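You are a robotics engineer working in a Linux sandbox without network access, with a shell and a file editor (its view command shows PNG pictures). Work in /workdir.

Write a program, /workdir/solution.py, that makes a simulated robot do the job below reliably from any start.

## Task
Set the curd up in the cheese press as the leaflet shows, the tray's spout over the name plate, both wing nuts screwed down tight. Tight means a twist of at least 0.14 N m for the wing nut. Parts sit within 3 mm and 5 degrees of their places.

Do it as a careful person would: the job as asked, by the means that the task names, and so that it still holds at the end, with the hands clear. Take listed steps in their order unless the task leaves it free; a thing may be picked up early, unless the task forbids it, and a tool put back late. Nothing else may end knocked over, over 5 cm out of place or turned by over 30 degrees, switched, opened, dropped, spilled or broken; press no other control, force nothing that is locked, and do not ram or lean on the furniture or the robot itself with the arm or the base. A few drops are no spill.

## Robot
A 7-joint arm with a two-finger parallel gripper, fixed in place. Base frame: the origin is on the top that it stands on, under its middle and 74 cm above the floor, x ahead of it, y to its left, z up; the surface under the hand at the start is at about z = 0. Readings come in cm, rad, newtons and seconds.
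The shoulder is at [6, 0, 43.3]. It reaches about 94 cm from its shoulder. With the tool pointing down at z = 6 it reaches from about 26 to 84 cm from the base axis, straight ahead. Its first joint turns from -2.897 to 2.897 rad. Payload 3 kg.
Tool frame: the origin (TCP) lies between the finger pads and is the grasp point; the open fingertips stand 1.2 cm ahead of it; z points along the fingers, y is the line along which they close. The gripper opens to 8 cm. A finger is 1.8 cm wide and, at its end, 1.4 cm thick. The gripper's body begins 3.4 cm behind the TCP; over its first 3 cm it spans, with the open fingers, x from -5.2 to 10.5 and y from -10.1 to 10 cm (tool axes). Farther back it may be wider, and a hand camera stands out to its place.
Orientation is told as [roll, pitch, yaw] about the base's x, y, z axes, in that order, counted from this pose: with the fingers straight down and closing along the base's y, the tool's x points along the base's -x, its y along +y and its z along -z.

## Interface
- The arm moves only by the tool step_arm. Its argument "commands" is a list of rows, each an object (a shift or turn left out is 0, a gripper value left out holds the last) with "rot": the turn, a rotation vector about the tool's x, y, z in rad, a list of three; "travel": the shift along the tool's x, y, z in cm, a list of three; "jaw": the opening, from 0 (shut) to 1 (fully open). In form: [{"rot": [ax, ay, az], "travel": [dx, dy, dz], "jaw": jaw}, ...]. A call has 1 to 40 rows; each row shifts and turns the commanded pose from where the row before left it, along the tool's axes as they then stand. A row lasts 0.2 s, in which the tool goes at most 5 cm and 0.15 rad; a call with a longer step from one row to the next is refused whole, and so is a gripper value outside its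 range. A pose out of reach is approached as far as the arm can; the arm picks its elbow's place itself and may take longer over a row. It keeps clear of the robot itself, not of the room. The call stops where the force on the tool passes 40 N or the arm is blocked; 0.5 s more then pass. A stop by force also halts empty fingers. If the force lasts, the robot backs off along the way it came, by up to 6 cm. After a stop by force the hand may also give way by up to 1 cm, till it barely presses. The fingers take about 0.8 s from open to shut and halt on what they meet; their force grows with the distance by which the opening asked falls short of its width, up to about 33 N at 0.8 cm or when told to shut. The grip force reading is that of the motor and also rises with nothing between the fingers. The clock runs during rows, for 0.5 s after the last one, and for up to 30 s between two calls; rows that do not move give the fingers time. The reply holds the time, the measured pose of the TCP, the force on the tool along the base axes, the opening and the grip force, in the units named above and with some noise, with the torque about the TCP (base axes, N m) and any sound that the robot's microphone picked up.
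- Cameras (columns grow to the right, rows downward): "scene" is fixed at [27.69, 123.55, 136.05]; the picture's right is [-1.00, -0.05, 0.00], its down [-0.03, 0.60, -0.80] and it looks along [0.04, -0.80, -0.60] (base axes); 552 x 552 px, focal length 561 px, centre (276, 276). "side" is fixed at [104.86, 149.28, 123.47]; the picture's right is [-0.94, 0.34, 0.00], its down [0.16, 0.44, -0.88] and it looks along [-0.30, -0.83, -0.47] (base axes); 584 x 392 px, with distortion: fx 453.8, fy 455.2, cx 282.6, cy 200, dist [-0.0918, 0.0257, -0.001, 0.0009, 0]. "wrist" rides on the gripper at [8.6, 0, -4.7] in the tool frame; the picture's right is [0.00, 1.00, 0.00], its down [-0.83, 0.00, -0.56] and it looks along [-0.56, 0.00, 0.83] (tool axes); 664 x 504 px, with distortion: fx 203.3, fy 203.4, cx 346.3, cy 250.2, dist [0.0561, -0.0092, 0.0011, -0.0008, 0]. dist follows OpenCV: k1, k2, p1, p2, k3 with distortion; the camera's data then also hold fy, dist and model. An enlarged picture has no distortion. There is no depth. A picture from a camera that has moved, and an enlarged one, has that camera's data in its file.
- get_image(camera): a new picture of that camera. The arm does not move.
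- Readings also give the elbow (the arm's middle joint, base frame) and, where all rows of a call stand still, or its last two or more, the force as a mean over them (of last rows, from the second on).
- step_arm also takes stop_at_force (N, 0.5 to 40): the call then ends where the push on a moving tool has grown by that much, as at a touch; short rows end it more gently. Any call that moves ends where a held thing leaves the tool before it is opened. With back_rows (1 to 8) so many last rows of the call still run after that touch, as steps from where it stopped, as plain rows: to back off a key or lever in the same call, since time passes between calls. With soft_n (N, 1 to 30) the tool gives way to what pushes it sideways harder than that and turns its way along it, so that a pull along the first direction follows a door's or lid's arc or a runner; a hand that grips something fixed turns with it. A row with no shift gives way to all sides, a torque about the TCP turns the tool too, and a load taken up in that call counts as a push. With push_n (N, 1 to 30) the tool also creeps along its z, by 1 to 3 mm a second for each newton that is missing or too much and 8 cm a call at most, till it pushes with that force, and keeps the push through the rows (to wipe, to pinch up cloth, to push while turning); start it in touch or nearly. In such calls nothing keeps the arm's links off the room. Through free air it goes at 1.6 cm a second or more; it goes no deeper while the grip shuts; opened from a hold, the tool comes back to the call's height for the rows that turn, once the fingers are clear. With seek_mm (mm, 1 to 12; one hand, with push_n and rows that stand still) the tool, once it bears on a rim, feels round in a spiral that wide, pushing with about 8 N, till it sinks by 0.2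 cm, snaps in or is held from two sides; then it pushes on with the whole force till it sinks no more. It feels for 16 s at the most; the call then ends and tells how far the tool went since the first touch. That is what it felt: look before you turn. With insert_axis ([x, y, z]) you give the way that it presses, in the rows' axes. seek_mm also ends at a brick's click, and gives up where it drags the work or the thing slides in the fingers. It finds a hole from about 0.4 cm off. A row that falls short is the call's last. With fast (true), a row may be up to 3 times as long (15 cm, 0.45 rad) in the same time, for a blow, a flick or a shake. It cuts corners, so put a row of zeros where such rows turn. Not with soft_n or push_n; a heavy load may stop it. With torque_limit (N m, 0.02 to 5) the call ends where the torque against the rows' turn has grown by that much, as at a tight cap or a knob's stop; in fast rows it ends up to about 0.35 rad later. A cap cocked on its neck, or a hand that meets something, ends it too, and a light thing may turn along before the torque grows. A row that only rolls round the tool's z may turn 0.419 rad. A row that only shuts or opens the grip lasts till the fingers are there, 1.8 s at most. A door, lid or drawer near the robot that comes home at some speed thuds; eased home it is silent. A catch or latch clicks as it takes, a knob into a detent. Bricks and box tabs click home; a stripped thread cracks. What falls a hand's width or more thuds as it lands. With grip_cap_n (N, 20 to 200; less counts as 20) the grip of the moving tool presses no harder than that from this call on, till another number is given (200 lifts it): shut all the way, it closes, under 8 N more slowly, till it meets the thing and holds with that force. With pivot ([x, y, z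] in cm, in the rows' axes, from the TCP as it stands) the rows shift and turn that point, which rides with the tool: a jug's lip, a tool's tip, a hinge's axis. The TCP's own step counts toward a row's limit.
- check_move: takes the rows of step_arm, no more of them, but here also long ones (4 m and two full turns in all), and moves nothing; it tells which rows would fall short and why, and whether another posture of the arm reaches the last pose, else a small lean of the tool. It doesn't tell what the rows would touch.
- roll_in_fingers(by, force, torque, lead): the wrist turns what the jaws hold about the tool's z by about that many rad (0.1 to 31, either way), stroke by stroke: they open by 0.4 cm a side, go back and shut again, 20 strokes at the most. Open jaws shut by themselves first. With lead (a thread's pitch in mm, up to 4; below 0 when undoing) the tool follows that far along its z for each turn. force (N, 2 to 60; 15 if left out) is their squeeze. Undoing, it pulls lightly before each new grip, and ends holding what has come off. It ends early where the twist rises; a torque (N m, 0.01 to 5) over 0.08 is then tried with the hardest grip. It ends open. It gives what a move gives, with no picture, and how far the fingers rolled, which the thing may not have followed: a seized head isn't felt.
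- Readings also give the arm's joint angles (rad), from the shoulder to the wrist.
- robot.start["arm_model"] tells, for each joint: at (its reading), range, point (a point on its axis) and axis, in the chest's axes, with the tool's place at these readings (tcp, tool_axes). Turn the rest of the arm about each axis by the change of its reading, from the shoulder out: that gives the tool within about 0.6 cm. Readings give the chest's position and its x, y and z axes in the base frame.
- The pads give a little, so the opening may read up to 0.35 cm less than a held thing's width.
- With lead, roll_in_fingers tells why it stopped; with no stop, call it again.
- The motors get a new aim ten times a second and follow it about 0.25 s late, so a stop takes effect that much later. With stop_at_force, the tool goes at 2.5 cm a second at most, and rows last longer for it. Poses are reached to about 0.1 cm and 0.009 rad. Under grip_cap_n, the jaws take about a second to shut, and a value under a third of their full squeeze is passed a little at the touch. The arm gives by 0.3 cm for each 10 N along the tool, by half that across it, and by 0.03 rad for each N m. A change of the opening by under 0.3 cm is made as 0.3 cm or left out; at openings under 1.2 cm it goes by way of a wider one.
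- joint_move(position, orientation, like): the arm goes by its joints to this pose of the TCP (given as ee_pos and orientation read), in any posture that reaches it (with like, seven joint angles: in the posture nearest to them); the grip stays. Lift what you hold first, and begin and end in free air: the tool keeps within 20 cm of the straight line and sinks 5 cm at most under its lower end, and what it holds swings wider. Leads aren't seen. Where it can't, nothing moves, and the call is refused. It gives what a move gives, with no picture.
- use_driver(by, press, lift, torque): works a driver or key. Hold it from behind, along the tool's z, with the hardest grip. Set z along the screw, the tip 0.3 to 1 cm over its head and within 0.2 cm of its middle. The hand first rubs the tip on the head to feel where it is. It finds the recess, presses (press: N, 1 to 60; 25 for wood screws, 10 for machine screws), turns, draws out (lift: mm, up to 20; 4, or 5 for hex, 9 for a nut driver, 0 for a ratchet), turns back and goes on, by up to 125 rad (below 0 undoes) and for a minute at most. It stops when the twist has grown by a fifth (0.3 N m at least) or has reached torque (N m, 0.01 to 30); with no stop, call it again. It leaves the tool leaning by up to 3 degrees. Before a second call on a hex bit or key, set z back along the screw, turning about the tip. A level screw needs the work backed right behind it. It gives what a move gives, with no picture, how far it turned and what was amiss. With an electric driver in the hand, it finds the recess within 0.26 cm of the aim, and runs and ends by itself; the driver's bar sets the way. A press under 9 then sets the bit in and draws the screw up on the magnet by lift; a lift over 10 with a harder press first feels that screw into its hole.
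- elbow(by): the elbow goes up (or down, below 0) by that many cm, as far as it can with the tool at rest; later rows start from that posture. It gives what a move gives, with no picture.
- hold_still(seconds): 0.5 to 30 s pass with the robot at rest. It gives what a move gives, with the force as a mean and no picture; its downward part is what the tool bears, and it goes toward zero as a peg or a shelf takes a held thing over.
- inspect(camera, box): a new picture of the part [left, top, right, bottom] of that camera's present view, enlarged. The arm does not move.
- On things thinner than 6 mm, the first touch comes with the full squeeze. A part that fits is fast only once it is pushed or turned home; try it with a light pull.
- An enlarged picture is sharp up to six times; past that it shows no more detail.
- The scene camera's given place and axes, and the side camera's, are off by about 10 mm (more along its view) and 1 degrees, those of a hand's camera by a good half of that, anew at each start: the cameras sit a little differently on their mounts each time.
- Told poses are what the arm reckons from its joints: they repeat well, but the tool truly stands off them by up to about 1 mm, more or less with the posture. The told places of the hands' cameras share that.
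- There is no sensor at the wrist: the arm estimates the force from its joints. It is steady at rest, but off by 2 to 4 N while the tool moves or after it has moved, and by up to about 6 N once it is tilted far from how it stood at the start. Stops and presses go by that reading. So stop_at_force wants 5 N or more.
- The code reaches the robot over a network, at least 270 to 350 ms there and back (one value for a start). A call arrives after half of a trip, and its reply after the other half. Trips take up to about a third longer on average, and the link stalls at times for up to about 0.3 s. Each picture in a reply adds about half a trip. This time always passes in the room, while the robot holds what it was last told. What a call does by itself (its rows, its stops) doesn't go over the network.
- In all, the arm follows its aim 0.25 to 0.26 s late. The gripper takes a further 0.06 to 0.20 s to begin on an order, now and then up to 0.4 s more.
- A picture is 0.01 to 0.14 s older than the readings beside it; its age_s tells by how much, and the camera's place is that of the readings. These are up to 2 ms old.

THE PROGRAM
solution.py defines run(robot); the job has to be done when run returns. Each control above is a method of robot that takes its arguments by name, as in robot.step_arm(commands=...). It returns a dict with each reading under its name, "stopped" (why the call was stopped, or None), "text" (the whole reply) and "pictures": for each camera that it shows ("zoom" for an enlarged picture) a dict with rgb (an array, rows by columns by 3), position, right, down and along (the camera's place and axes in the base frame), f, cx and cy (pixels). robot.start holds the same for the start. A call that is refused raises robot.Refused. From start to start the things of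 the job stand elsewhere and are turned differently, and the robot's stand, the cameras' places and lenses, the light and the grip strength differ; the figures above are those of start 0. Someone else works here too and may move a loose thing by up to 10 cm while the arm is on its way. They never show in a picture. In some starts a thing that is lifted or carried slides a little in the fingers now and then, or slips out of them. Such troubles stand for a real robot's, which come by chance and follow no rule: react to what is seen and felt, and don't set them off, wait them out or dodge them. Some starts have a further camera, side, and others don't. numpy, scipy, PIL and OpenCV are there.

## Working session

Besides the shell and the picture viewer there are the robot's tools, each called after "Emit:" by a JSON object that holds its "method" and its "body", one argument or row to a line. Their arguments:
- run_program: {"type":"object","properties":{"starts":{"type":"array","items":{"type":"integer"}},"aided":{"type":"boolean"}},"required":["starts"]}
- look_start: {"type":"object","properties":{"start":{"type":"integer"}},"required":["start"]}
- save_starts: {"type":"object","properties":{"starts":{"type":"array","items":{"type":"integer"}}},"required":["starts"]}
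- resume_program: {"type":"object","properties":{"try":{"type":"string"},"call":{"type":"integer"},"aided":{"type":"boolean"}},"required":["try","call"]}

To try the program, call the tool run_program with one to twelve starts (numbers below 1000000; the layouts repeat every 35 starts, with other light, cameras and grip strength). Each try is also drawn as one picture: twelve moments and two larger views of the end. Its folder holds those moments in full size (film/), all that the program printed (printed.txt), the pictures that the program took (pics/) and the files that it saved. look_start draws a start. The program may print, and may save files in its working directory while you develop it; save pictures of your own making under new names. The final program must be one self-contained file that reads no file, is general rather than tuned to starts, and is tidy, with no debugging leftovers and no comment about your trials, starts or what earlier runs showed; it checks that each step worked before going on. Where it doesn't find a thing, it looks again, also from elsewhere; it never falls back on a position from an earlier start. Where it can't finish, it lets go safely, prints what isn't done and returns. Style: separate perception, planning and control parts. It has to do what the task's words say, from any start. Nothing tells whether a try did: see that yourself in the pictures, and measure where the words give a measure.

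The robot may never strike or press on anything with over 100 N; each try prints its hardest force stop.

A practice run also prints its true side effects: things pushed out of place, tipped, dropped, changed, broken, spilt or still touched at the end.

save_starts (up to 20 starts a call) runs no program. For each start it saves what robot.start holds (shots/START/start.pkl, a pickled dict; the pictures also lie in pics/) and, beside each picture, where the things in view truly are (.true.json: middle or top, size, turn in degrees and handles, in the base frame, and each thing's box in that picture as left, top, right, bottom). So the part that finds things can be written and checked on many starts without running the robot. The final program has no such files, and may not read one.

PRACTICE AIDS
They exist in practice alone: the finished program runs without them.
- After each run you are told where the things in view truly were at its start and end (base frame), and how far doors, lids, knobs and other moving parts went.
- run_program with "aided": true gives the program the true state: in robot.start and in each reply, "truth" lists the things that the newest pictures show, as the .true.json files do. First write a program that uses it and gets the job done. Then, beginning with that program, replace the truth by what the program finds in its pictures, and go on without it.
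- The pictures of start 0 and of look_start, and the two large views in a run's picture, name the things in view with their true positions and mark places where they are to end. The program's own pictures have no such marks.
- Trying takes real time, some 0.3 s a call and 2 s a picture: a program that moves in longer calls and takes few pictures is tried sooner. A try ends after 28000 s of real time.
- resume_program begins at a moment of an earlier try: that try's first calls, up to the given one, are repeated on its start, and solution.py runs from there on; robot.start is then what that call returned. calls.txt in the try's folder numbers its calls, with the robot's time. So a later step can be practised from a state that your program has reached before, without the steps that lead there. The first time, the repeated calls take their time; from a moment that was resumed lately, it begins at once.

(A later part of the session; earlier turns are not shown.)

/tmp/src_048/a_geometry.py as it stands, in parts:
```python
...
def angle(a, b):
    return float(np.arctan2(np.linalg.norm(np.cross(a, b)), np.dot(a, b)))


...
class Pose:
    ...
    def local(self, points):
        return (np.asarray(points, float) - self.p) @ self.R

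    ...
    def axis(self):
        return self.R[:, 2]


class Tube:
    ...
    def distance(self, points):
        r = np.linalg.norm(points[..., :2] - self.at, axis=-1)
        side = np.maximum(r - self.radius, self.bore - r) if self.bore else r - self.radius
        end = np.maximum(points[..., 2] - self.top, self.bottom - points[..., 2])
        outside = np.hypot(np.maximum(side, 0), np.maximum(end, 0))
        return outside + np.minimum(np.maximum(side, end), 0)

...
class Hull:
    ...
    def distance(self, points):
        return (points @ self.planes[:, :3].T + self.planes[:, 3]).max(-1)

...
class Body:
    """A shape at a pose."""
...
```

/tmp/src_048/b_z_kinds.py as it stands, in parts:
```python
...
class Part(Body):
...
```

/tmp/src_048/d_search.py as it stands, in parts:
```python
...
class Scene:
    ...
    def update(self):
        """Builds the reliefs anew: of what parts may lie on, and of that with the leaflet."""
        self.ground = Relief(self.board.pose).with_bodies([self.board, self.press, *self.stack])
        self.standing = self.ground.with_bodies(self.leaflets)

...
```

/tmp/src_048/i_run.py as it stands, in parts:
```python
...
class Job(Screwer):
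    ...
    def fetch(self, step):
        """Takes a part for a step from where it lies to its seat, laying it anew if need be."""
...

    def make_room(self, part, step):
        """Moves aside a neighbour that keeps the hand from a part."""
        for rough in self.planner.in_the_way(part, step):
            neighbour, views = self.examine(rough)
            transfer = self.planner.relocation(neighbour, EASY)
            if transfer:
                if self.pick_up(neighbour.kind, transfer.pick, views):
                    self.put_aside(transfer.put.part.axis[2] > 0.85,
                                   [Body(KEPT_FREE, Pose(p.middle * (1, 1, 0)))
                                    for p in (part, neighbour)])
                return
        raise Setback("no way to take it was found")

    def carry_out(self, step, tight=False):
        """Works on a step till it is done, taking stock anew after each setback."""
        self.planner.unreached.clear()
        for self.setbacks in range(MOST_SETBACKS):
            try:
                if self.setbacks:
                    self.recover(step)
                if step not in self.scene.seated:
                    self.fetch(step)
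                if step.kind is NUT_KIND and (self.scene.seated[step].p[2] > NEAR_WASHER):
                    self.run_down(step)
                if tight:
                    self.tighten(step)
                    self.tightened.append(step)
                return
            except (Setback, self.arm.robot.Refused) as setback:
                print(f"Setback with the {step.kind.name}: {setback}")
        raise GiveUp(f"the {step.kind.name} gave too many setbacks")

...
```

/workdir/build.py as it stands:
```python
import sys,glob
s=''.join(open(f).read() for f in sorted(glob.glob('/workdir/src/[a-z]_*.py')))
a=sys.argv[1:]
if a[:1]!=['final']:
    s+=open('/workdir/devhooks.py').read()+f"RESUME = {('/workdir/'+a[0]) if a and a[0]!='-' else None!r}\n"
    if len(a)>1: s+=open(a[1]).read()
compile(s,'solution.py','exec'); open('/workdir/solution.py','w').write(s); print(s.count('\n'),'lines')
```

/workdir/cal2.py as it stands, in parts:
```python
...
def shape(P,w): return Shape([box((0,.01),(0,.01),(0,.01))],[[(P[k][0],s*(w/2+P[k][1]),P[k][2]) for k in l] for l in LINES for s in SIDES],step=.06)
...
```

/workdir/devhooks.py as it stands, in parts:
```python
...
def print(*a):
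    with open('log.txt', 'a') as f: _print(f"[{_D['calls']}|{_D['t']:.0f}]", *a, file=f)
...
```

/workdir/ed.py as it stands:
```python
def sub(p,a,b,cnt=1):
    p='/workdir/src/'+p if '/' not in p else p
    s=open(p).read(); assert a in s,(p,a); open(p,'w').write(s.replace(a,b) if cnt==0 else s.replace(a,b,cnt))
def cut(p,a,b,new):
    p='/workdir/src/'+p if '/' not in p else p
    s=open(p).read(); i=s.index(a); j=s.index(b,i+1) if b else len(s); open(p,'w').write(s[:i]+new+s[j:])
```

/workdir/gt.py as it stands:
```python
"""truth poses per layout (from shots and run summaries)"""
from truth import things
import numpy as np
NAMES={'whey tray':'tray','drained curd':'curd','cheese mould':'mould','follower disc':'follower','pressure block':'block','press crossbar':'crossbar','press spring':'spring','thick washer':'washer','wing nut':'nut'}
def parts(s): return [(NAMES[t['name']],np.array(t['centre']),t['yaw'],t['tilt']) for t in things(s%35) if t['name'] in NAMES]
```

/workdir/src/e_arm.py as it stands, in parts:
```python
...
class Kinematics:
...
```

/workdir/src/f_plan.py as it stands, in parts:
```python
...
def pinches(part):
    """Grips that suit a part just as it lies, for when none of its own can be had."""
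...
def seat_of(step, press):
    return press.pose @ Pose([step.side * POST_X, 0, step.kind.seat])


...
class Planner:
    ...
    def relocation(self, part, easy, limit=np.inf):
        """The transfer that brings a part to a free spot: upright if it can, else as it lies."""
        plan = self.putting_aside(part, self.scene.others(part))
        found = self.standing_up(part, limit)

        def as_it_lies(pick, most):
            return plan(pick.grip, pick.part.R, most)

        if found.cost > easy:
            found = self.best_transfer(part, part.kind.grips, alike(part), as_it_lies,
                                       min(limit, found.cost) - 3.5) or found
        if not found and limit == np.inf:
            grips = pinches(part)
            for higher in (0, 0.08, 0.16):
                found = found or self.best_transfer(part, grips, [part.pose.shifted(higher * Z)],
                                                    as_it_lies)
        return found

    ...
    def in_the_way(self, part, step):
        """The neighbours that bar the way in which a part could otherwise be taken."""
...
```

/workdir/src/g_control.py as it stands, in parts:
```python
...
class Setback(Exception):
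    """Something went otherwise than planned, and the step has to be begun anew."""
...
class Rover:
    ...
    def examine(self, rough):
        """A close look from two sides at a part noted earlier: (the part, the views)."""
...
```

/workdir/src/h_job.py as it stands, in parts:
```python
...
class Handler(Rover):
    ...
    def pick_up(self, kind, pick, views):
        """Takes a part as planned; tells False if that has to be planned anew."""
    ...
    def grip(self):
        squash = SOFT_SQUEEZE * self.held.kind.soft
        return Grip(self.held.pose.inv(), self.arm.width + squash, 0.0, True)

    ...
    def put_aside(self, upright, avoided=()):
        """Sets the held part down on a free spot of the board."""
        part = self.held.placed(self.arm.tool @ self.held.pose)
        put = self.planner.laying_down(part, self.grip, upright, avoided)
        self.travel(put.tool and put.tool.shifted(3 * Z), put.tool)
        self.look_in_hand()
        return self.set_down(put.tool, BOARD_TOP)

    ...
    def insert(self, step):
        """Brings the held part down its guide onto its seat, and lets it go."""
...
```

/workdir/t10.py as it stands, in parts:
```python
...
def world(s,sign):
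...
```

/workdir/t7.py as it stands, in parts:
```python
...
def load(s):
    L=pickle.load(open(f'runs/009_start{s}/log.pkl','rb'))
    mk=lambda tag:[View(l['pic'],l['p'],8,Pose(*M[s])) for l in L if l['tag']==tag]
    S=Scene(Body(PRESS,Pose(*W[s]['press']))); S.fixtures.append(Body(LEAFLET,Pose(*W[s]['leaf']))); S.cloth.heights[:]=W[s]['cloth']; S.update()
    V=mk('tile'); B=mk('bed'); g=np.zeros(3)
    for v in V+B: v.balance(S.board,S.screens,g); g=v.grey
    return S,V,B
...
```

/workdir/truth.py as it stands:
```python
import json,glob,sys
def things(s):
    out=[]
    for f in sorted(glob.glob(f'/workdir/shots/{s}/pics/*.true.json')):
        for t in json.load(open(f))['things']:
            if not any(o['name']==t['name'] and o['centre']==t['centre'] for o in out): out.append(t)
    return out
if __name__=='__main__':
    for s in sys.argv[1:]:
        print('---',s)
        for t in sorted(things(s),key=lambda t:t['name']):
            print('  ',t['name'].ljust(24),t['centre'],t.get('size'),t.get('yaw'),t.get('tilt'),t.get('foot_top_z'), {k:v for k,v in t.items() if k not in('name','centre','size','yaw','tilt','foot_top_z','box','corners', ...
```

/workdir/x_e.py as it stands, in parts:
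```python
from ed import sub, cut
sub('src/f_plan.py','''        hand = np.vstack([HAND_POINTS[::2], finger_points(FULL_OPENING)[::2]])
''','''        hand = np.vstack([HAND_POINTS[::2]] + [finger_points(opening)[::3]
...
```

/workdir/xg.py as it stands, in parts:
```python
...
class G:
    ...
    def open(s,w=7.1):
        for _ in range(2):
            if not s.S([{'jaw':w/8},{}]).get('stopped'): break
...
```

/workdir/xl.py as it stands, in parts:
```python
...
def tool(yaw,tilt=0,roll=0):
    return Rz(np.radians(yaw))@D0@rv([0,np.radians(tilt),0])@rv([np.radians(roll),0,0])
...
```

View /tmp/a.png

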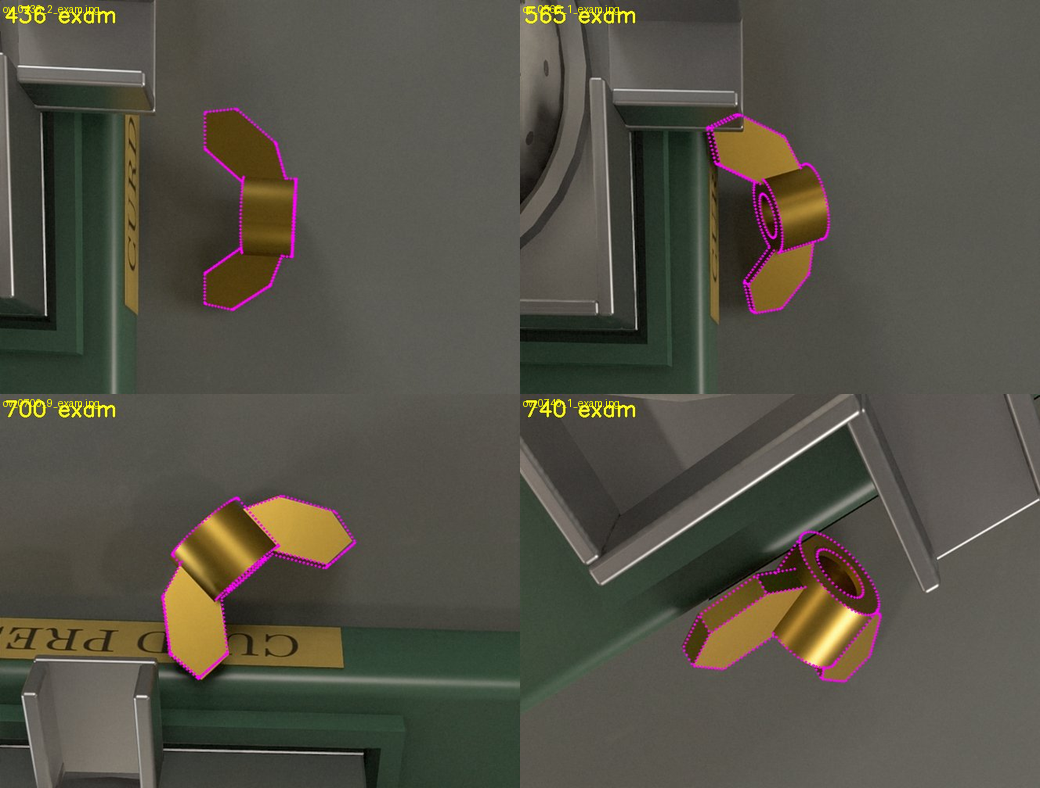

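```bash
cd /workdir && python3 build.py && cat dv.py && cat > t34.py <<'EOF'
from t10 import *
for s in range(35):
    S=world(s,1)
    if not S: print(s,'none'); continue
    tray=Part(TRAY_KIND,seat_of(LEAFLET_STEPS[0],S.press))
    o=[]
    for p in S.loose:
        d=tray.distance(p.pose(p.shape.skin)).min()
        if d<6.5 and p.kind is not TRAY_KIND: o.append(f"{p.kind.name[:5]} {S.press.pose.local(p.middle).round(1)} tilt {angle(p.pose.axis,Z)/DEG:.0f} d {d:.1f}")
    print(s,' | '.join(o))
EOF
python3 t34.py; sed -n '/^class Scene/,$p' src/d_search.py
```

```text
3205 lines
import sys,pickle,glob,time,json
for f in sorted(glob.glob('/workdir/src/[a-f]_*.py')): exec(compile(open(f).read(),f,'exec'))
from mont import mont
from PIL import Image
np.set_printoptions(precision=2,suppress=True,linewidth=180)
def overlay(view,bodies,crop=True,others=(),pad=20,size=480):
    im=np.ascontiguousarray((255*np.clip(view.rgb/255.,0,1)**.7).astype(np.uint8)); U=[np.zeros((0,2))]
    for b in bodies:
        (P,),T,(vis,)=b.shape.edges(b.pose.local([view.eye.p])); W=b.pose(P[vis])
        U.append(view.project(W[view.shows(W,others)]))
    U=np.vstack(U); lo=np.zeros(2);hi=np.array(im.shape[1::-1],float)
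    if crop and len(U):
        c=(U.min(0)+U.max(0))/2; h=(U.max(0)-U.min(0)).max()/2+pad; lo=c-h; hi=c+h
    s=size/(hi-lo)[0]
    M=np.array([[s,0,-lo[0]*s],[0,s,-lo[1]*s]]); im=cv2.warpAffine(im,M,(size,int((hi-lo)[1]*s+.5)),flags=cv2.INTER_CUBIC)
    for u in (U-lo)*s: cv2.circle(im,(int(u[0]*16),int(u[1]*16)),11,(255,0,255),-1,cv2.LINE_AA,4)
    return im
def loadpic(f):
    p=json.load(open(f[:-4]+'.json')); p['rgb']=np.array(Image.open(f).convert('RGB')); return p
def picview(f,opening=8):
    p=loadpic(f); v=View(p,np.zeros(3),opening); return View(p,np.array(p['position'])-v.eye.p,opening)
def yawof(R): return np.degrees(np.arctan2(R[1,0],R[0,0]))
0 mould [-14.1 -12.9   4.5] tilt 0 d 6.0 | cross [  1.1 -16.5   1.9] tilt 0 d 3.2
1 none
2 cross [  1.7 -17.1   1.9] tilt 0 d 5.4 | sprin [11.2  9.3  2.6] tilt 0 d 5.5 | sprin [-3.3  8.9  2.6] tilt 0 d 3.1
3 sprin [-2.6 11.4  2.6] tilt 0 d 5.6
4 curd [ -7.9 -11.9   3.6] tilt 0 d 4.0 | cross [  5.3 -18.3   1.9] tilt 8 d 2.0
5 sprin [ 4.9 10.2  2.6] tilt 0 d 4.4
6 cross [  3.1 -14.5   1.9] tilt 0 d 2.4 | sprin [ 7.6 10.1  2.6] tilt 0 d 4.3
7 cross [ -0.1 -13.5   1.9] tilt 0 d 4.9 | sprin [-7.2 12.2  2.6] tilt 0 d 6.4
8 
9 wing  [  1.3 -14.8   2. ] tilt 90 d 6.4
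10 none
11 cross [ -2.5 -15.2   1.9] tilt 0 d 5.4
12 cross [  2.6 -12.2   1.9] tilt 0 d 3.5 | sprin [ 2.1 10.8  2.6] tilt 0 d 5.0 | sprin [9.3 9.4 2.6] tilt 0 d 3.8
13 cross [ -2.8 -13.3   1.9] tilt 0 d 4.1 | sprin [ 9.8 12.   2.6] tilt 0 d 6.2
14 cross [ -0.8 -16.3   1.9] tilt 0 d 5.5
15 cross [ -1.6 -16.4   1.9] tilt 0 d 4.0
16 sprin [-6.8  8.8  2.6] tilt 0 d 3.0
17 cross [  3.1 -16.4   1.9] tilt 0 d 4.1
18 
19 wing  [-12.3 -10.1   2. ] tilt 90 d 6.1
20 cross [ -0.  -13.5   1.9] tilt 0 d 4.9 | sprin [12.  10.9  2.6] tilt 0 d 6.2
21 cross [  1.6 -18.3   1.9] tilt 7 d 1.5
22 none
23 sprin [-0.7 12.2  2.6] tilt 0 d 6.4 | sprin [ 5.8 11.6  2.6] tilt 0 d 5.8 | wing  [  3.3 -12.4   2. ] tilt 90 d 2.8
24 cross [  4.7 -18.8   1.8] tilt 8 d 3.3
25 cross [ -0.1 -13.5   1.9] tilt 0 d 4.9 | sprin [-0.9  9.1  2.6] tilt 0 d 3.3
26 cross [ -1.3 -16.6   1.9] tilt 0 d 6.0 | sprin [-0.  11.6  2.6] tilt 0 d 5.8 | sprin [10.3 11.9  2.6] tilt 0 d 6.1 | wing  [-1.9 -9.3  2. ] tilt 90 d 1.5
27 none
28 cross [ -3.4 -17.8   1.9] tilt 0 d 2.9
29 
30 cross [  2.1 -16.1   1.9] tilt 0 d 1.6 | sprin [-6.5 11.5  2.6] tilt 0 d 5.7
31 cross [ -1.2 -17.9   1.9] tilt 0 d 1.3 | sprin [-4.1 11.4  2.6] tilt 0 d 5.6
32 
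33 
34 cross [ -4.2 -16.8   1.9] tilt 0 d 3.3 | sprin [-8.3 10.1  2.6] tilt 0 d 4.3
class Scene:
    """What is known to stand where. Seated parts are kept in the press's axes."""

    def __init__(self, press):
        self.press, self.board = press, Body(BOARD, press.pose)
        self.stand, self.leaflets = Body(ROBOT_STAND, Pose()), []
        self.cloth = Relief(press.pose)
        self.loose, self.seated, self.false_leads = [], {}, []
        self.update()

    def update(self):
        """Builds the reliefs anew: of what parts may lie on, and of that with the leaflet."""
        self.ground = Relief(self.board.pose).with_bodies([self.board, self.press, *self.stack])
        self.standing = self.ground.with_bodies(self.leaflets)

    @property
    def stack(self):
        return [Part(step.kind, self.press.pose @ pose) for step, pose in self.seated.items()]

    @property
    def fixtures(self):
        return [self.stand, *self.leaflets]

    @property
    def screens(self):
        return [self.press, *self.fixtures, *self.stack]

    def others(self, part):
        """The loose parts but for the one that lies where this part does."""
        return [p for p in self.loose
                if p.kind is not part.kind or np.linalg.norm(p.middle - part.middle) > 1.5]

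    def everything(self):
        return self.standing.with_bodies([self.stand, *self.loose], self.cloth.heights)

    def may_hold_part(self, place):
        return bool((np.abs(self.board.pose.local(place)[:2]) < (56, 42)).all() and place[2] < 20
                    and self.standing.under(place) < self.ground.under(place) + 2
                    and self.cloth.under(place) < 5)

    def trust_in(self, part):
        """Lessened beside a cloth, and for each time that a closer look found no such part."""
        doubts = sum(lead.kind is part.kind and np.linalg.norm(lead.middle - part.middle) < 2
                     for lead in self.false_leads)
        return 0.5 ** doubts * (0.65 if self.cloth.under(around(part.middle, 3)).any() else 1)

    def note_seated(self, step, part):
        pose = Pose(part.pose.p, swing(part.pose.axis, Z) @ part.pose.R)
        self.seated[step] = self.press.pose.inv() @ pose
        if step.kind is not NUT_KIND:
            self.seated[step].p[2] = step.kind.seat
        self.loose = self.others(part)
        self.update()

    def note_surroundings(self, overview, views):
        if views:
            self.board = refit(self.board, views, (1.0, 0.3), slack(0.5, 0.02, 0.05, 1))[1]
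        self.leaflets = find_leaflets(self.board, overview, views) or self.leaflets
        self.cloth = Relief(self.board.pose)
        self.cloth.heights[:] = cloth_heights(self.cloth, [overview, *views], self.screens)
        self.update()

    def note_loose_parts(self, views):
        wanted = collections.Counter(s.kind for s in LEAFLET_STEPS if s not in self.seated)
        self.loose = []
        for kind, count in wanted.items():
            self.loose += find_parts(kind, count, views, self, self.loose + self.stack)
```

```bash
cd /workdir && cat src/b_z_kinds.py; grep -n "KEPT_FREE" src/*.py
```

```text
def attitudes(*sets):
    """Rotations from sets of (headings, over how many degrees, tilt about x)."""
    return np.vstack([yaws(count, whole * DEG) @ turn(X * tilt * DEG)
                      for count, whole, tilt in sets])


@dataclasses.dataclass(eq=False)
class Grip:
    """A way to hold a part: the tool's pose on it, the width held and a cost to rank it by.

    A final grip will do for setting the part into the press; others only for laying it anew.
    The fingers come to the part wider open than it is by a margin.
    """
    tool: Pose
    width: float
    cost: float
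    final: bool
    margin: float = 1.3

    @property
    def opening(self):
        return min(self.width + self.margin, FULL_OPENING)

    @property
    def release(self):
        return min(self.width + 1.0, FULL_OPENING)


def grips(point, heading, width, tilts, depths, cost=0.0, final=True, roll=0, margin=1.3):
    """Grips that have a point of the part between the pads, depths ahead of the TCP."""
    return [Grip(Pose(np.array(point) - depth * R[:, 2], R), width,
                 cost + 0.5 * (tilt * DEG) ** 2 + 1.2 * (depth - 0.3) ** 2, final, margin)
            for tilt in tilts for depth in depths
            for R in [tool_axes(heading * DEG, tilt * DEG) @ turn(X * roll * DEG)]]


@dataclasses.dataclass(eq=False)
class Kind:
    """What is known of a sort of part.

    colours: (mean, spread) of log red over green, log blue over green and log brightness,
        all against the grey board.
    attitudes: how it lies as a rule.
    seat: the height of its underside in the finished press.
    entry: the height at which its guide begins.
    proud: how far over its seat a touch may stop it, once it is in its guide.
    seeks_below: up to how far over its seat it may be pressed to feel for the way in.
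    circles: radii by which it shows where its colour does not.
    turns: how many times a turn about its axis gives the same shape; 0 if it is round.
    reversible: its two ends are alike.
    usual_lean: how far (degrees) from upright it is likely to be found.
    settles: the lean (degrees) at which it may be let go on the board.
    drop: how far over its seat it may be let go.
    soft: it takes no hard grip.
    tumbles: it may come to rest leaning on an edge in any way.
    stands_out: a wide patch of its colour is something else, such as a cloth.
    """
    name: str
    shape: Shape
    colours: list
    attitudes: np.ndarray
    grips: list
    seat: float
    entry: float
    proud: float = 0.6
    seeks_below: float = np.inf
    circles: tuple = ()
    turns: int = 0
    reversible: bool = True
    usual_lean: float = 135.0
    settles: float = 0.0
    drop: float = 0.0
    soft: bool = False
    tumbles: bool = False
    stands_out: bool = False

    def odd_attitudes(self):
        """Rotations spread over all the ways in which it may lean on an edge."""
        tilts = range(15, 90 if self.reversible else 180, 25)
        leaning = attitudes(*[(4 + int(11 * np.sin(tilt * DEG)), 360, tilt) for tilt in tilts])
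        spins = yaws(7, np.pi) if self.turns == 2 else yaws(1)
        return (leaning[:, None] @ spins).reshape(-1, 3, 3)


class Part(Body):
    def __init__(self, kind, pose):
        super().__init__(kind.shape, pose)
        self.kind = kind


UPRIGHT, LYING = (1, 360, 0), (16, 180, 90)
LEANING = (UPRIGHT, (8, 360, 11), (12, 360, 22))
ALL_TILTS = range(-90, 91, 15)
STEEL = ((0.03, 0.03, 0.1), (0.09, 0.09, 0.7))
YELLOW = [((0.2, -0.8, 0.1), (0.13, 0.3, 0.7))]
GREEN = [((-0.27, -0.14, 0.0), (0.11, 0.12, 0.6))]
PAPER = [((0.05, -0.03, 0.65), (0.06, 0.07, 0.35))]


def tray_grips():
    wall = 4.86
    places = [(x, wall, 0) for x in (0, -2.4, 2.4)] + [(x, -wall, 0) for x in (-2.6, 2.6)]
    places += [(s * wall, y, 90) for s in SIDES for y in (0, -3.2, 3.2)]
    return [grip for x, y, heading in places for flip in (0, 180)
            for grip in grips((x, y, 1.5), heading + flip, 0.27, (-20, -10, 0, 10, 20),
                              (0.55, 0.75), 0.1 * min(abs(x), abs(y)))]


def crossbar_grips():
    found = []
    for x, margin in itertools.product((0, 1.5, 3, -1.5, -3), (1.3, 0.7)):
        found += grips((x, 0, 0.8), 0, 2.4, (-10, 0, 10, 20), (0.4, 0.65, 0.9),
                       0.1 * x ** 2 + 1.3 - margin, margin=margin)
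    for x, side, margin in itertools.product((2, 4, 6, POST_X), SIDES, (1.3, 0.7)):
        found += grips((side * x, 0, 0.8), 0, 2.8 if x == POST_X else 2.4, (-45, -25, 0, 30, 45),
                       (0.45, 0.7, 0.9), 0.07 * x ** 2 + 1.3 - margin, False, margin=margin)
    for x, roll in itertools.product((0, 2, -2), (-24, -12, 12, 24)):
        found += grips((x, 0, 0.7), 0, 2.65, (0,), (0.5, 0.7, 0.9), abs(roll) / 30, False, roll)
    # Beside the board's edge, one fingertip stays over the board and one goes down to the table.
    for x, side, roll in itertools.product((0, 3, -3, 5.5, -5.5), SIDES, (11.5, 13)):
        found += grips((x, 0, 0.09 + 3.0 * np.sin(roll * DEG)), 0, 2.45, (0,), (FINGERTIP_Z,),
                       0.07 * x ** 2 + roll / 6, False, side * roll, 0.7)
    return found


def washer_grips():
    """From above; where that is cramped, slanted or with a corner of each fingertip."""
    found = grips((0, 0, 0.25), 0, 2.4, (-10, 0, 10), (0.45, 0.65, 0.85, 1.05))
    tilts = (5, 10, 14, 17, 20, 25, 30, 45)
    for side, tilt, aside in itertools.product(SIDES, tilts, (-0.6, 0, 0.6)):
        R = tool_axes(0, side * tilt * DEG)
        level = 0.08 + (0.65 + aside) * np.sin(tilt * DEG)
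        if level < 0.3:
            tool = Pose(level * Z - R @ (side * aside, 0, FINGERTIP_Z), R)
            cost = 2.3 + abs(aside) + tilt / 30 + 4 * level
            found += [Grip(tool, 2.4, cost - margin, False, margin) for margin in (1.3, 0.7)]
    return found


def wing_nut_grips():
    by_wings = [grip for skew in (0, -7, 7)
                for grip in grips((0, 0, 1.55), 90 + skew, 4.2, range(-165, 166, 5),
                                  (0.25, 0.45, 0.65), abs(skew) / 30, final=False)]
    end_to_end = [grip for spin in range(-30, 31, 10) for side in SIDES
                  for grip in grips((0, 0, 0.8), spin, 1.6, (0,), (0.52, 0.65, 0.8),
                                    (spin / 30) ** 2, False, side * 90, 1.7)]
    return grips((0, 0, 0.7), 0, 1.65, (-10, 0, 10), (0.7, 0.85)) + by_wings + end_to_end


TRAY_KIND = Kind(
    "tray", TRAY, [STEEL], attitudes((72, 360, 0)), tray_grips(),
    seat=3.7, entry=4.11, proud=0.35, circles=(3.8, 4.2), turns=1, reversible=False)
CURD_KIND = Kind(
    "curd", CURD, [((0.06, -0.12, 0.7), (0.05, 0.06, 0.3))], attitudes(*LEANING, LYING),
    grips((0, 0, 3.0), 0, 5.8, ALL_TILTS, (0.3,))
    + grips((0, 0, 3.6), 0, 5.8, ALL_TILTS, (0.3,), 0.8),
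    seat=4.1, entry=4.4, proud=0.7, seeks_below=0.0, usual_lean=40, settles=15, soft=True)
MOULD_KIND = Kind(
    "mould", MOULD, [((0.05, -0.01, 0.5), (0.07, 0.06, 0.35))], attitudes(*LEANING, LYING),
    grips((0, 0, 5.0), 0, 7.39, ALL_TILTS, (0.3,))
    + grips((0, 0, 5.7), 0, 7.39, ALL_TILTS, (0.3,), 0.2),
    seat=4.1, entry=8.9, proud=0.25, seeks_below=1.0, usual_lean=40, settles=15)
FOLLOWER_KIND = Kind(
    "follower", FOLLOWER, [((0.27, -0.31, 0.12), (0.07, 0.08, 0.3))],
    attitudes(*LEANING, (16, 360, 137)),
    grips((0, 0, 2.1), 0, 1.6, range(-30, 31, 10), (0.4, 0.6, 0.8))
    + grips((0, 0, 0.55), 0, 6.16, range(-180, 180, 15), (0.0, 0.6), 0.5, final=False),
    seat=8.9, entry=10.7, reversible=False, usual_lean=40, settles=60, drop=0.5, tumbles=True)
BLOCK_KIND = Kind(
    "block", BLOCK, [((0.27, -0.14, -0.5), (0.07, 0.08, 0.3))], attitudes(*LEANING, LYING),
    grips((0, 0, 1.9), 0, 3.79, ALL_TILTS, (0.3, 0.6))
    + grips((0, 0, 1.4), 0, 3.79, ALL_TILTS, (0.3,), 0.1),
    seat=9.9, entry=12.1, settles=20, drop=1.0, tumbles=True)
CROSSBAR_KIND = Kind(
    "crossbar", CROSSBAR,
    [((-0.27, -0.12, -0.1), (0.1, 0.08, 0.4)), ((-0.06, -0.02, 0.55), (0.05, 0.06, 0.25))],
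    attitudes((60, 180, 0), (120, 360, 28)), crossbar_grips(),
    seat=12.7, entry=POST_TOP, seeks_below=4.0, turns=2, settles=20)
SPRING_KIND = Kind(
    "spring", SPRING, [((0.95, -0.17, -0.6), (0.3, 0.15, 0.6))], attitudes(UPRIGHT, LYING),
    grips((0, 0, 1.9), 0, 1.6, ALL_TILTS, (0.3, 0.55, 0.75))
    + grips((0, 0, 1.4), 0, 1.6, ALL_TILTS, (0.3, 0.55, 0.75), 0.1),
    seat=14.1, entry=POST_TOP, settles=12, drop=1.0, tumbles=True)
WASHER_KIND = Kind(
    "washer", WASHER, [STEEL], attitudes(UPRIGHT), washer_grips(),
    seat=16.9, entry=POST_TOP, circles=(0.5, 1.2), usual_lean=20, drop=0.5, tumbles=True)
NUT_KIND = Kind(
    "wing nut", WING_NUT, [((0.28, -0.85, -0.35), (0.1, 0.22, 0.6))],
    attitudes((12, 180, 0), (12, 180, 180), (24, 360, 90), (24, 360, 65), (24, 360, 115)),
    wing_nut_grips(),
    seat=POST_TOP - 0.2, entry=POST_TOP, proud=0.45, turns=2, reversible=False, settles=24,
    tumbles=True, stands_out=True)

Step = collections.namedtuple("Step", "kind side")
LEAFLET_STEPS = (
    [Step(kind, 0) for kind in (TRAY_KIND, CURD_KIND, MOULD_KIND, FOLLOWER_KIND, BLOCK_KIND,
                                CROSSBAR_KIND)]
    + [Step(kind, side) for kind in (SPRING_KIND, WASHER_KIND, NUT_KIND) for side in SIDES])
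NUT_STEPS = LEAFLET_STEPS[-2:]
src/b_shapes.py:114:KEPT_FREE = Shape([Tube(9, 0, 2)])
src/i_run.py:62:                                   [Body(KEPT_FREE, Pose(p.middle * (1, 1, 0)))
```

```bash
cd /workdir && cat > t35.py <<'EOF'
from t10 import *
for s in map(int,sys.argv[1:]):
  for sign in (1,-1):
    S=world(s,sign)
    pl=Planner(Kinematics(pickle.load(open(f'shots/{s}/start.pkl','rb'))),S)
    tray=Part(TRAY_KIND,seat_of(LEAFLET_STEPS[0],S.press))
    for p in list(S.loose):
        d=tray.distance(p.pose(p.shape.skin)).min()
        if d<3 and p.kind is NUT_KIND:
            t=time.time(); r=pl.relocation(p,EASY)
            print(s,sign,S.press.pose.R.T@p.pose.axis, r.pick and (round(r.pick.cost,1),round(r.put.cost,1),'lean',round(angle(r.put.part.axis,Z)/DEG),'tilt',round(angle(r.pick.tool.axis,-Z)/DEG),r.pick.grip.tool.p,r.pick.grip.width,r.pick.grip in p.kind.grips),round(time.time()-t))
EOF
OMP_NUM_THREADS=1 python3 t35.py 26 23; for f in runs/050_start26 runs/038_start96 runs/041_start96 runs/*_start23 runs/*_start58 runs/*_start93 runs/*_start128; do echo $f; sed -n '/STEP wing nut/,$p' $f/log.txt | grep "exam\|plan\|Setback" | cut -c1-150 | head -12; done
```

```text
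26 1 [0.02 1.   0.  ] (np.float64(2.5), np.float64(1.0), 'lean', 12, 'tilt', 20, array([0.  , 0.72, 1.24]), np.float64(4.199999999999996), False) 4
26 -1 [-0.02 -1.    0.  ] (np.float64(2.6), np.float64(1.3), 'lean', 18, 'tilt', 15, array([-0.  , -0.7 ,  1.36]), np.float64(4.199999999999996), False) 4
23 1 [0.96 0.28 0.  ] (np.float64(2.1), np.float64(2.0), 'lean', 24, 'tilt', 10, array([0.  , 0.67, 1.08]), np.float64(4.199999999999996), False) 3
runs/050_start26
[408|802]  exam wing nut at [25.98 -8.56  2.23] axis [-0. -0.  1.] [0.78, 0.81]
[408|802]   plan seat=True 3.9+0.2 tilt 10>10 lean 0 grip [-0.15  0.    1.54] w 1.6 cpu 1
[492|980]  exam wing nut at [-2.16 -9.16  2.  ] axis [ 0.01  1.   -0.  ] [0.88, 0.91]
[492|980]   plan seat=False 4.1+0.8 tilt 45>45 lean 90 grip [-0.29  0.5   0.49] w 3.9 cpu 2
[502|1002] Setback with the wing nut: the fingers did not close on the wing nut as they should
[531|1059]  exam wing nut at [-1.95 -7.75  2.23] axis [-0. -0.  1.] [0.75, 0.75]
[531|1059]   plan seat=False 7.6+0.3 tilt 29>29 lean 0 grip [-0.12  0.72  2.48] w 4.2 cpu 2
[562|1120]  exam wing nut at [-22.05 -11.93   2.23] axis [-0. -0.  1.] [0.81, 0.79]
[562|1120]   plan seat=True 0.9+0.2 tilt 0>0 lean 0 grip [0.  0.  1.4] w 1.6 cpu 1
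runs/038_start96
[371|662]  exam wing nut at [-2.16 -9.19  1.98] axis [ 0.02  1.   -0.  ] [0.86, 0.82]
[371|662]   plan seat=False 4.2+0.7 tilt 45>45 lean 90 grip [-0.29  0.5   0.48] w 3.9 cpu 2
[384|688] Setback with the wing nut: the fingers did not close on the wing nut as they should
[412|745]  exam wing nut at [-2.02 -9.88  2.21] axis [ 0. -0.  1.] [0.79, 0.79]
[412|745]   plan seat=True 1.1+0.2 tilt 0>0 lean 0 grip [0.  0.  1.4] w 1.6 cpu 0
[497|918]  exam wing nut at [25.92 -8.51  2.24] axis [ 0. -0.  1.] [0.74, 0.76]
[497|918]   plan seat=True 1.5+0.2 tilt 10>10 lean 0 grip [-0.15  0.    1.54] w 1.6 cpu 0
runs/041_start96
runs/050_start23
[385|760]  exam wing nut at [  3.38 -12.73   2.  ] axis [ 0.96  0.28 -0.  ] [0.87, 0.85]
[385|760]   plan seat=False 1.4+0.2 tilt 3>3 lean 90 grip [0.27 0.75 0.8 ] w 1.6 cpu 2
[414|827]  exam wing nut at [-22.67 -12.72   2.  ] axis [-0.73 -0.68  0.  ] [0.81, 0.88]
[414|827]   plan seat=False 2.8+0.5 tilt 45>33 lean 12 grip [0.17 0.54 1.56] w 4.1 cpu 5
[441|879]  exam wing nut at [-21.99 -12.06   2.2 ] axis [-0. -0.  1.] [0.81, 0.76]
[441|879]   plan seat=True 0.9+0.2 tilt 0>0 lean 0 grip [0.  0.  1.4] w 1.6 cpu 0
[522|1041]  exam wing nut at [26.04 -8.59  2.21] axis [-0. -0.  1.] [0.85, 0.78]
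[522|1041]   plan seat=True 4.9+0.2 tilt 10>10 lean 0 grip [-0.15  0.    1.54] w 1.6 cpu 1
runs/028_start58
[488|841]  exam wing nut at [  3.51 -12.78   2.01] axis [ 0.96  0.28 -0.  ] [0.89, 0.88]
[488|841]   plan seat=False 0.9+0.3 tilt 7>7 lean 90 grip [0.14 0.79 0.8 ] w 1.6 cpu 1
[518|902]  exam wing nut at [-22.17 -13.29   2.02] axis [-0.25 -0.97 -0.01] [0.81, 0.88]
[518|902]   plan seat=False 2.5+0.6 tilt 45>33 lean 12 grip [0.2  0.66 1.59] w 4.1 cpu 2
[548|953]  exam wing nut at [-21.94 -12.24   2.27] axis [0. 0. 1.] [0.83, 0.73]
[548|953]   plan seat=True 0.7+0.2 tilt 0>0 lean 0 grip [0.   0.   1.55] w 1.6 cpu 0
[634|1121]  exam wing nut at [26.06 -8.49  2.25] axis [0. 0. 1.] [0.86, 0.53]
[634|1121]   plan seat=True 3.1+0.2 tilt 10>10 lean 0 grip [-0.15  0.    1.54] w 1.6 cpu 0
[680|1197] Setback with the wing nut: the arm fell short of a pose
runs/047_start93
runs/048_start128
[403|784]  exam wing nut at [  3.52 -12.71   2.01] axis [ 0.96  0.28 -0.  ] [0.9, 0.79]
[403|784]   plan seat=False 1.2+0.2 tilt 7>7 lean 90 grip [0.14 0.79 0.8 ] w 1.6 cpu 1
[431|843]  exam wing nut at [-24.01  -7.2    1.98] axis [-0.27 -0.96 -0.01] [0.85, 0.76]
[431|843]   plan seat=False 2.8+0.5 tilt 45>33 lean 12 grip [0.21 0.65 1.64] w 4.1 cpu 2
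[457|889]  exam wing nut at [-21.84 -12.15   2.24] axis [0. 0. 1.] [0.82, 0.76]
[457|889]   plan seat=True 0.9+0.2 tilt 0>0 lean 0 grip [0.  0.  1.4] w 1.6 cpu 0
[541|1052]  exam wing nut at [26.08 -8.46  2.21] axis [0. 0. 1.] [0.78, 0.74]
[541|1052]   plan seat=True 3.5+0.2 tilt 10>10 lean 0 grip [-0.15  0.    1.54] w 1.6 cpu 0
```

```bash
cd /workdir && cat > /tmp/e2.py <<'EOF'
import sys; sys.path.insert(0,'/workdir')
from ed import *
cut('i_run.py','    def make_room(self, part, step):','    def carry_out(','''    def move_aside(self, rough, spared):
        """Lays a part anew, well away from another; tells whether a way to do so was found."""
        part, views = self.examine(rough)
        transfer = self.planner.relocation(part, EASY)
        if transfer and self.pick_up(part.kind, transfer.pick, views):
            self.put_aside(transfer.put.part.axis[2] > 0.85,
                           [Body(KEPT_FREE, Pose(p.middle * (1, 1, 0))) for p in (part, spared)])
        return bool(transfer)

    def make_room(self, part, step):
        """Moves aside a neighbour that keeps the hand from a part."""
        if not any(self.move_aside(other, part) for other in self.planner.in_the_way(part, step)):
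            raise Setback("no way to take it was found")

    def clear_for_tray(self, step):
        """Moves aside small parts from which the tray's spout would keep the hand later."""
        tray = Part(TRAY_KIND, seat_of(step, self.scene.press))
        for part in list(self.scene.loose):
            if part.shape.reach < 3 and tray.distance(part.corners).min() < 2.3:
                self.move_aside(part, tray)

''')
sub('i_run.py','''                if step not in self.scene.seated:
                    self.fetch(step)
''','''                if step not in self.scene.seated:
                    if step.kind is TRAY_KIND and self.setbacks < 3:
                        self.clear_for_tray(step)
                    self.fetch(step)
''')
EOF
python3 /tmp/e2.py; cat > t36.py <<'EOF'
from t10 import *
for st in LEAFLET_STEPS: print(st.kind.name, round(st.kind.shape.reach,2), len(st.kind.shape.corners))
S=world(17,1)
pl=Planner(Kinematics(pickle.load(open(f'shots/17/start.pkl','rb'))),S)
step=LEAFLET_STEPS[0]; S.loose=[p for p in S.loose if p.kind is not TRAY_KIND]; S.seated[step]=Pose([0,0,step.kind.seat]); S.update()
for p in S.loose:
    t=time.time(); g=pinches(p); print(p.kind.name,S.press.pose.local(p.middle),len(g),round(time.time()-t,1),flush=True)
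EOF
OMP_NUM_THREADS=1 python3 t36.py; grep -h "exam\|plan\|Setback\|STEP" runs/*_start122/log.txt | cut -c1-160 | head -24
```

```text
tray 8.04 120
curd 3.58 96
mould 4.95 48
follower 3.38 144
block 2.36 48
crossbar 9.92 104
spring 1.56 96
spring 1.56 96
washer 1.23 48
washer 1.23 48
wing nut 2.27 72
wing nut 2.27 72
curd [-35.71  -0.92   3.1 ] 13471 2.5
mould [-20.36 -12.59   4.5 ] 5273 1.9
follower [-36.56 -14.5    2.2 ] 799 1.9
block [26.87 13.44  2.6 ] 15493 2.2
crossbar [  3.11 -16.4    1.9 ] 2335 1.1
spring [21.21 -3.39  2.6 ] 11341 2.6
washer [16.97  0.99  2.25] 8622 1.9
spring [19.37 15.7   1.4 ] 11341 2.6
washer [23.97  1.06  2.25] 8622 1.8
wing nut [32.24 -2.83  2.03] 4940 1.7
wing nut [32.39 -6.79  2.03] 5072 1.6
[25|58] STEP tray 0  cpu 22
[29|66]  exam tray at [-19.98   6.71   2.27] axis [-0.  0.  1.] [0.55, 0.7]
[29|66]   plan seat=True 0.7+0.2 tilt 0>0 lean 0 grip [-2.6  -4.86  2.05] w 0.3 cpu 1
[57|112] STEP curd 0  cpu 31
[63|126]  exam curd at [-35.69  -1.02   3.06] axis [-0.34  0.    0.94] [0.84, 0.84]
[63|126]   plan seat=False 3.7+0.1 tilt 45>45 lean 20 grip [0.7  1.26 3.09] w 5.8 cpu 40
[67|164]  exam mould at [-20.27 -12.63   4.5 ] axis [-0.  0.  1.] [0.74, 0.7]
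[86|197]   plan seat=False 3.7+0.1 tilt 45>45 lean 20 grip [0.7  1.26 3.09] w 5.8 cpu 44
[104|258]   plan seat=False 5.7+0.1 tilt 45>45 lean 20 grip [0.7  1.26 3.09] w 5.8 cpu 41
[135|352]  exam curd at [-20.13 -14.59   3.59] axis [-0.  0.  1.] [0.8, 0.85]
[135|352]   plan seat=True 0.1+0.4 tilt 0>0 lean 0 grip [0.  0.  3.3] w 5.8 cpu 0
[169|432] STEP mould 0  cpu 209
[173|439]  exam mould at [ -4.1  -12.03   4.52] axis [-0. -0.  1.] [0.72, 0.76]
[173|439]   plan seat=True 0.1+0.2 tilt 0>0 lean 0 grip [0.  0.  5.3] w 7.4 cpu 0
[202|487] STEP follower 0  cpu 215
[207|498]  exam follower at [-36.49 -14.65   2.17] axis [-0.24 -0.    0.97] [0.84, 0.89]
[207|498]   plan seat=False 3.0+0.3 tilt 31>30 lean 15 grip [0.42 0.   0.97] w 6.2 cpu 2
[231|540]  exam follower at [-20.01 -14.06   2.7 ] axis [-0.  0.  1.] [0.89, 0.88]
[231|540]   plan seat=True 0.1+1.1 tilt 0>0 lean 0 grip [0.  0.  2.5] w 1.6 cpu 2
[257|582] STEP block 0  cpu 226
[261|590]  exam block at [26.89 13.42  2.6 ] axis [-0.  0.  1.] [0.74, 0.85]
[261|590]   plan seat=True 0.2+0.2 tilt 0>0 lean 0 grip [0.  0.  2.5] w 3.8 cpu 0
[273|614] Setback with the block: the part has slipped from the fingers
[297|662]  exam block at [25.87 16.38  1.94] axis [ 0.07  1.   -0.01] [0.77, 0.38]
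```

```bash
cd /workdir && python3 - <<'EOF'
from ed import *
sub('f_plan.py','if not found and limit == np.inf:','if not found and limit == np.inf and not part.kind.soft:')
EOF
python3 build.py && (OMP_NUM_THREADS=1 timeout 500 python3 t10.py 1 17 & OMP_NUM_THREADS=1 timeout 500 python3 mock.py runs/010_start6/survey_41.pkl 6 | tail -5; wait); tail -5 /tmp/mock/log.txt | cut -c1-200
```

```text
3215 lines
17  cur!!FAIL fol(3.3+0.1)[12s]P>14 win(0.8+0.4)[6s]P>6 win(2.3+0.6)[8s]>90(0.8+0.5)[8s]P>6 50s
[614|791]      STOP torque [34.01, 50.04, 19.48] [0, 0, 0]
[615|791]    stroke -1 z 17.50 True left 0 T/w/gf 0.0/5.2/0 0.8999999999999999/1.95/15
[619|794]   nut -1 z 17.50 d [ 0. -0.  0.] dyaw 0 sup 0.80 q [-2.3  -0.71 -2.83  1.7   2.8  -0.55  0.79]
[621|795] The press is set up, and both wing nuts are tight.
[624|796] END cpu 55
```

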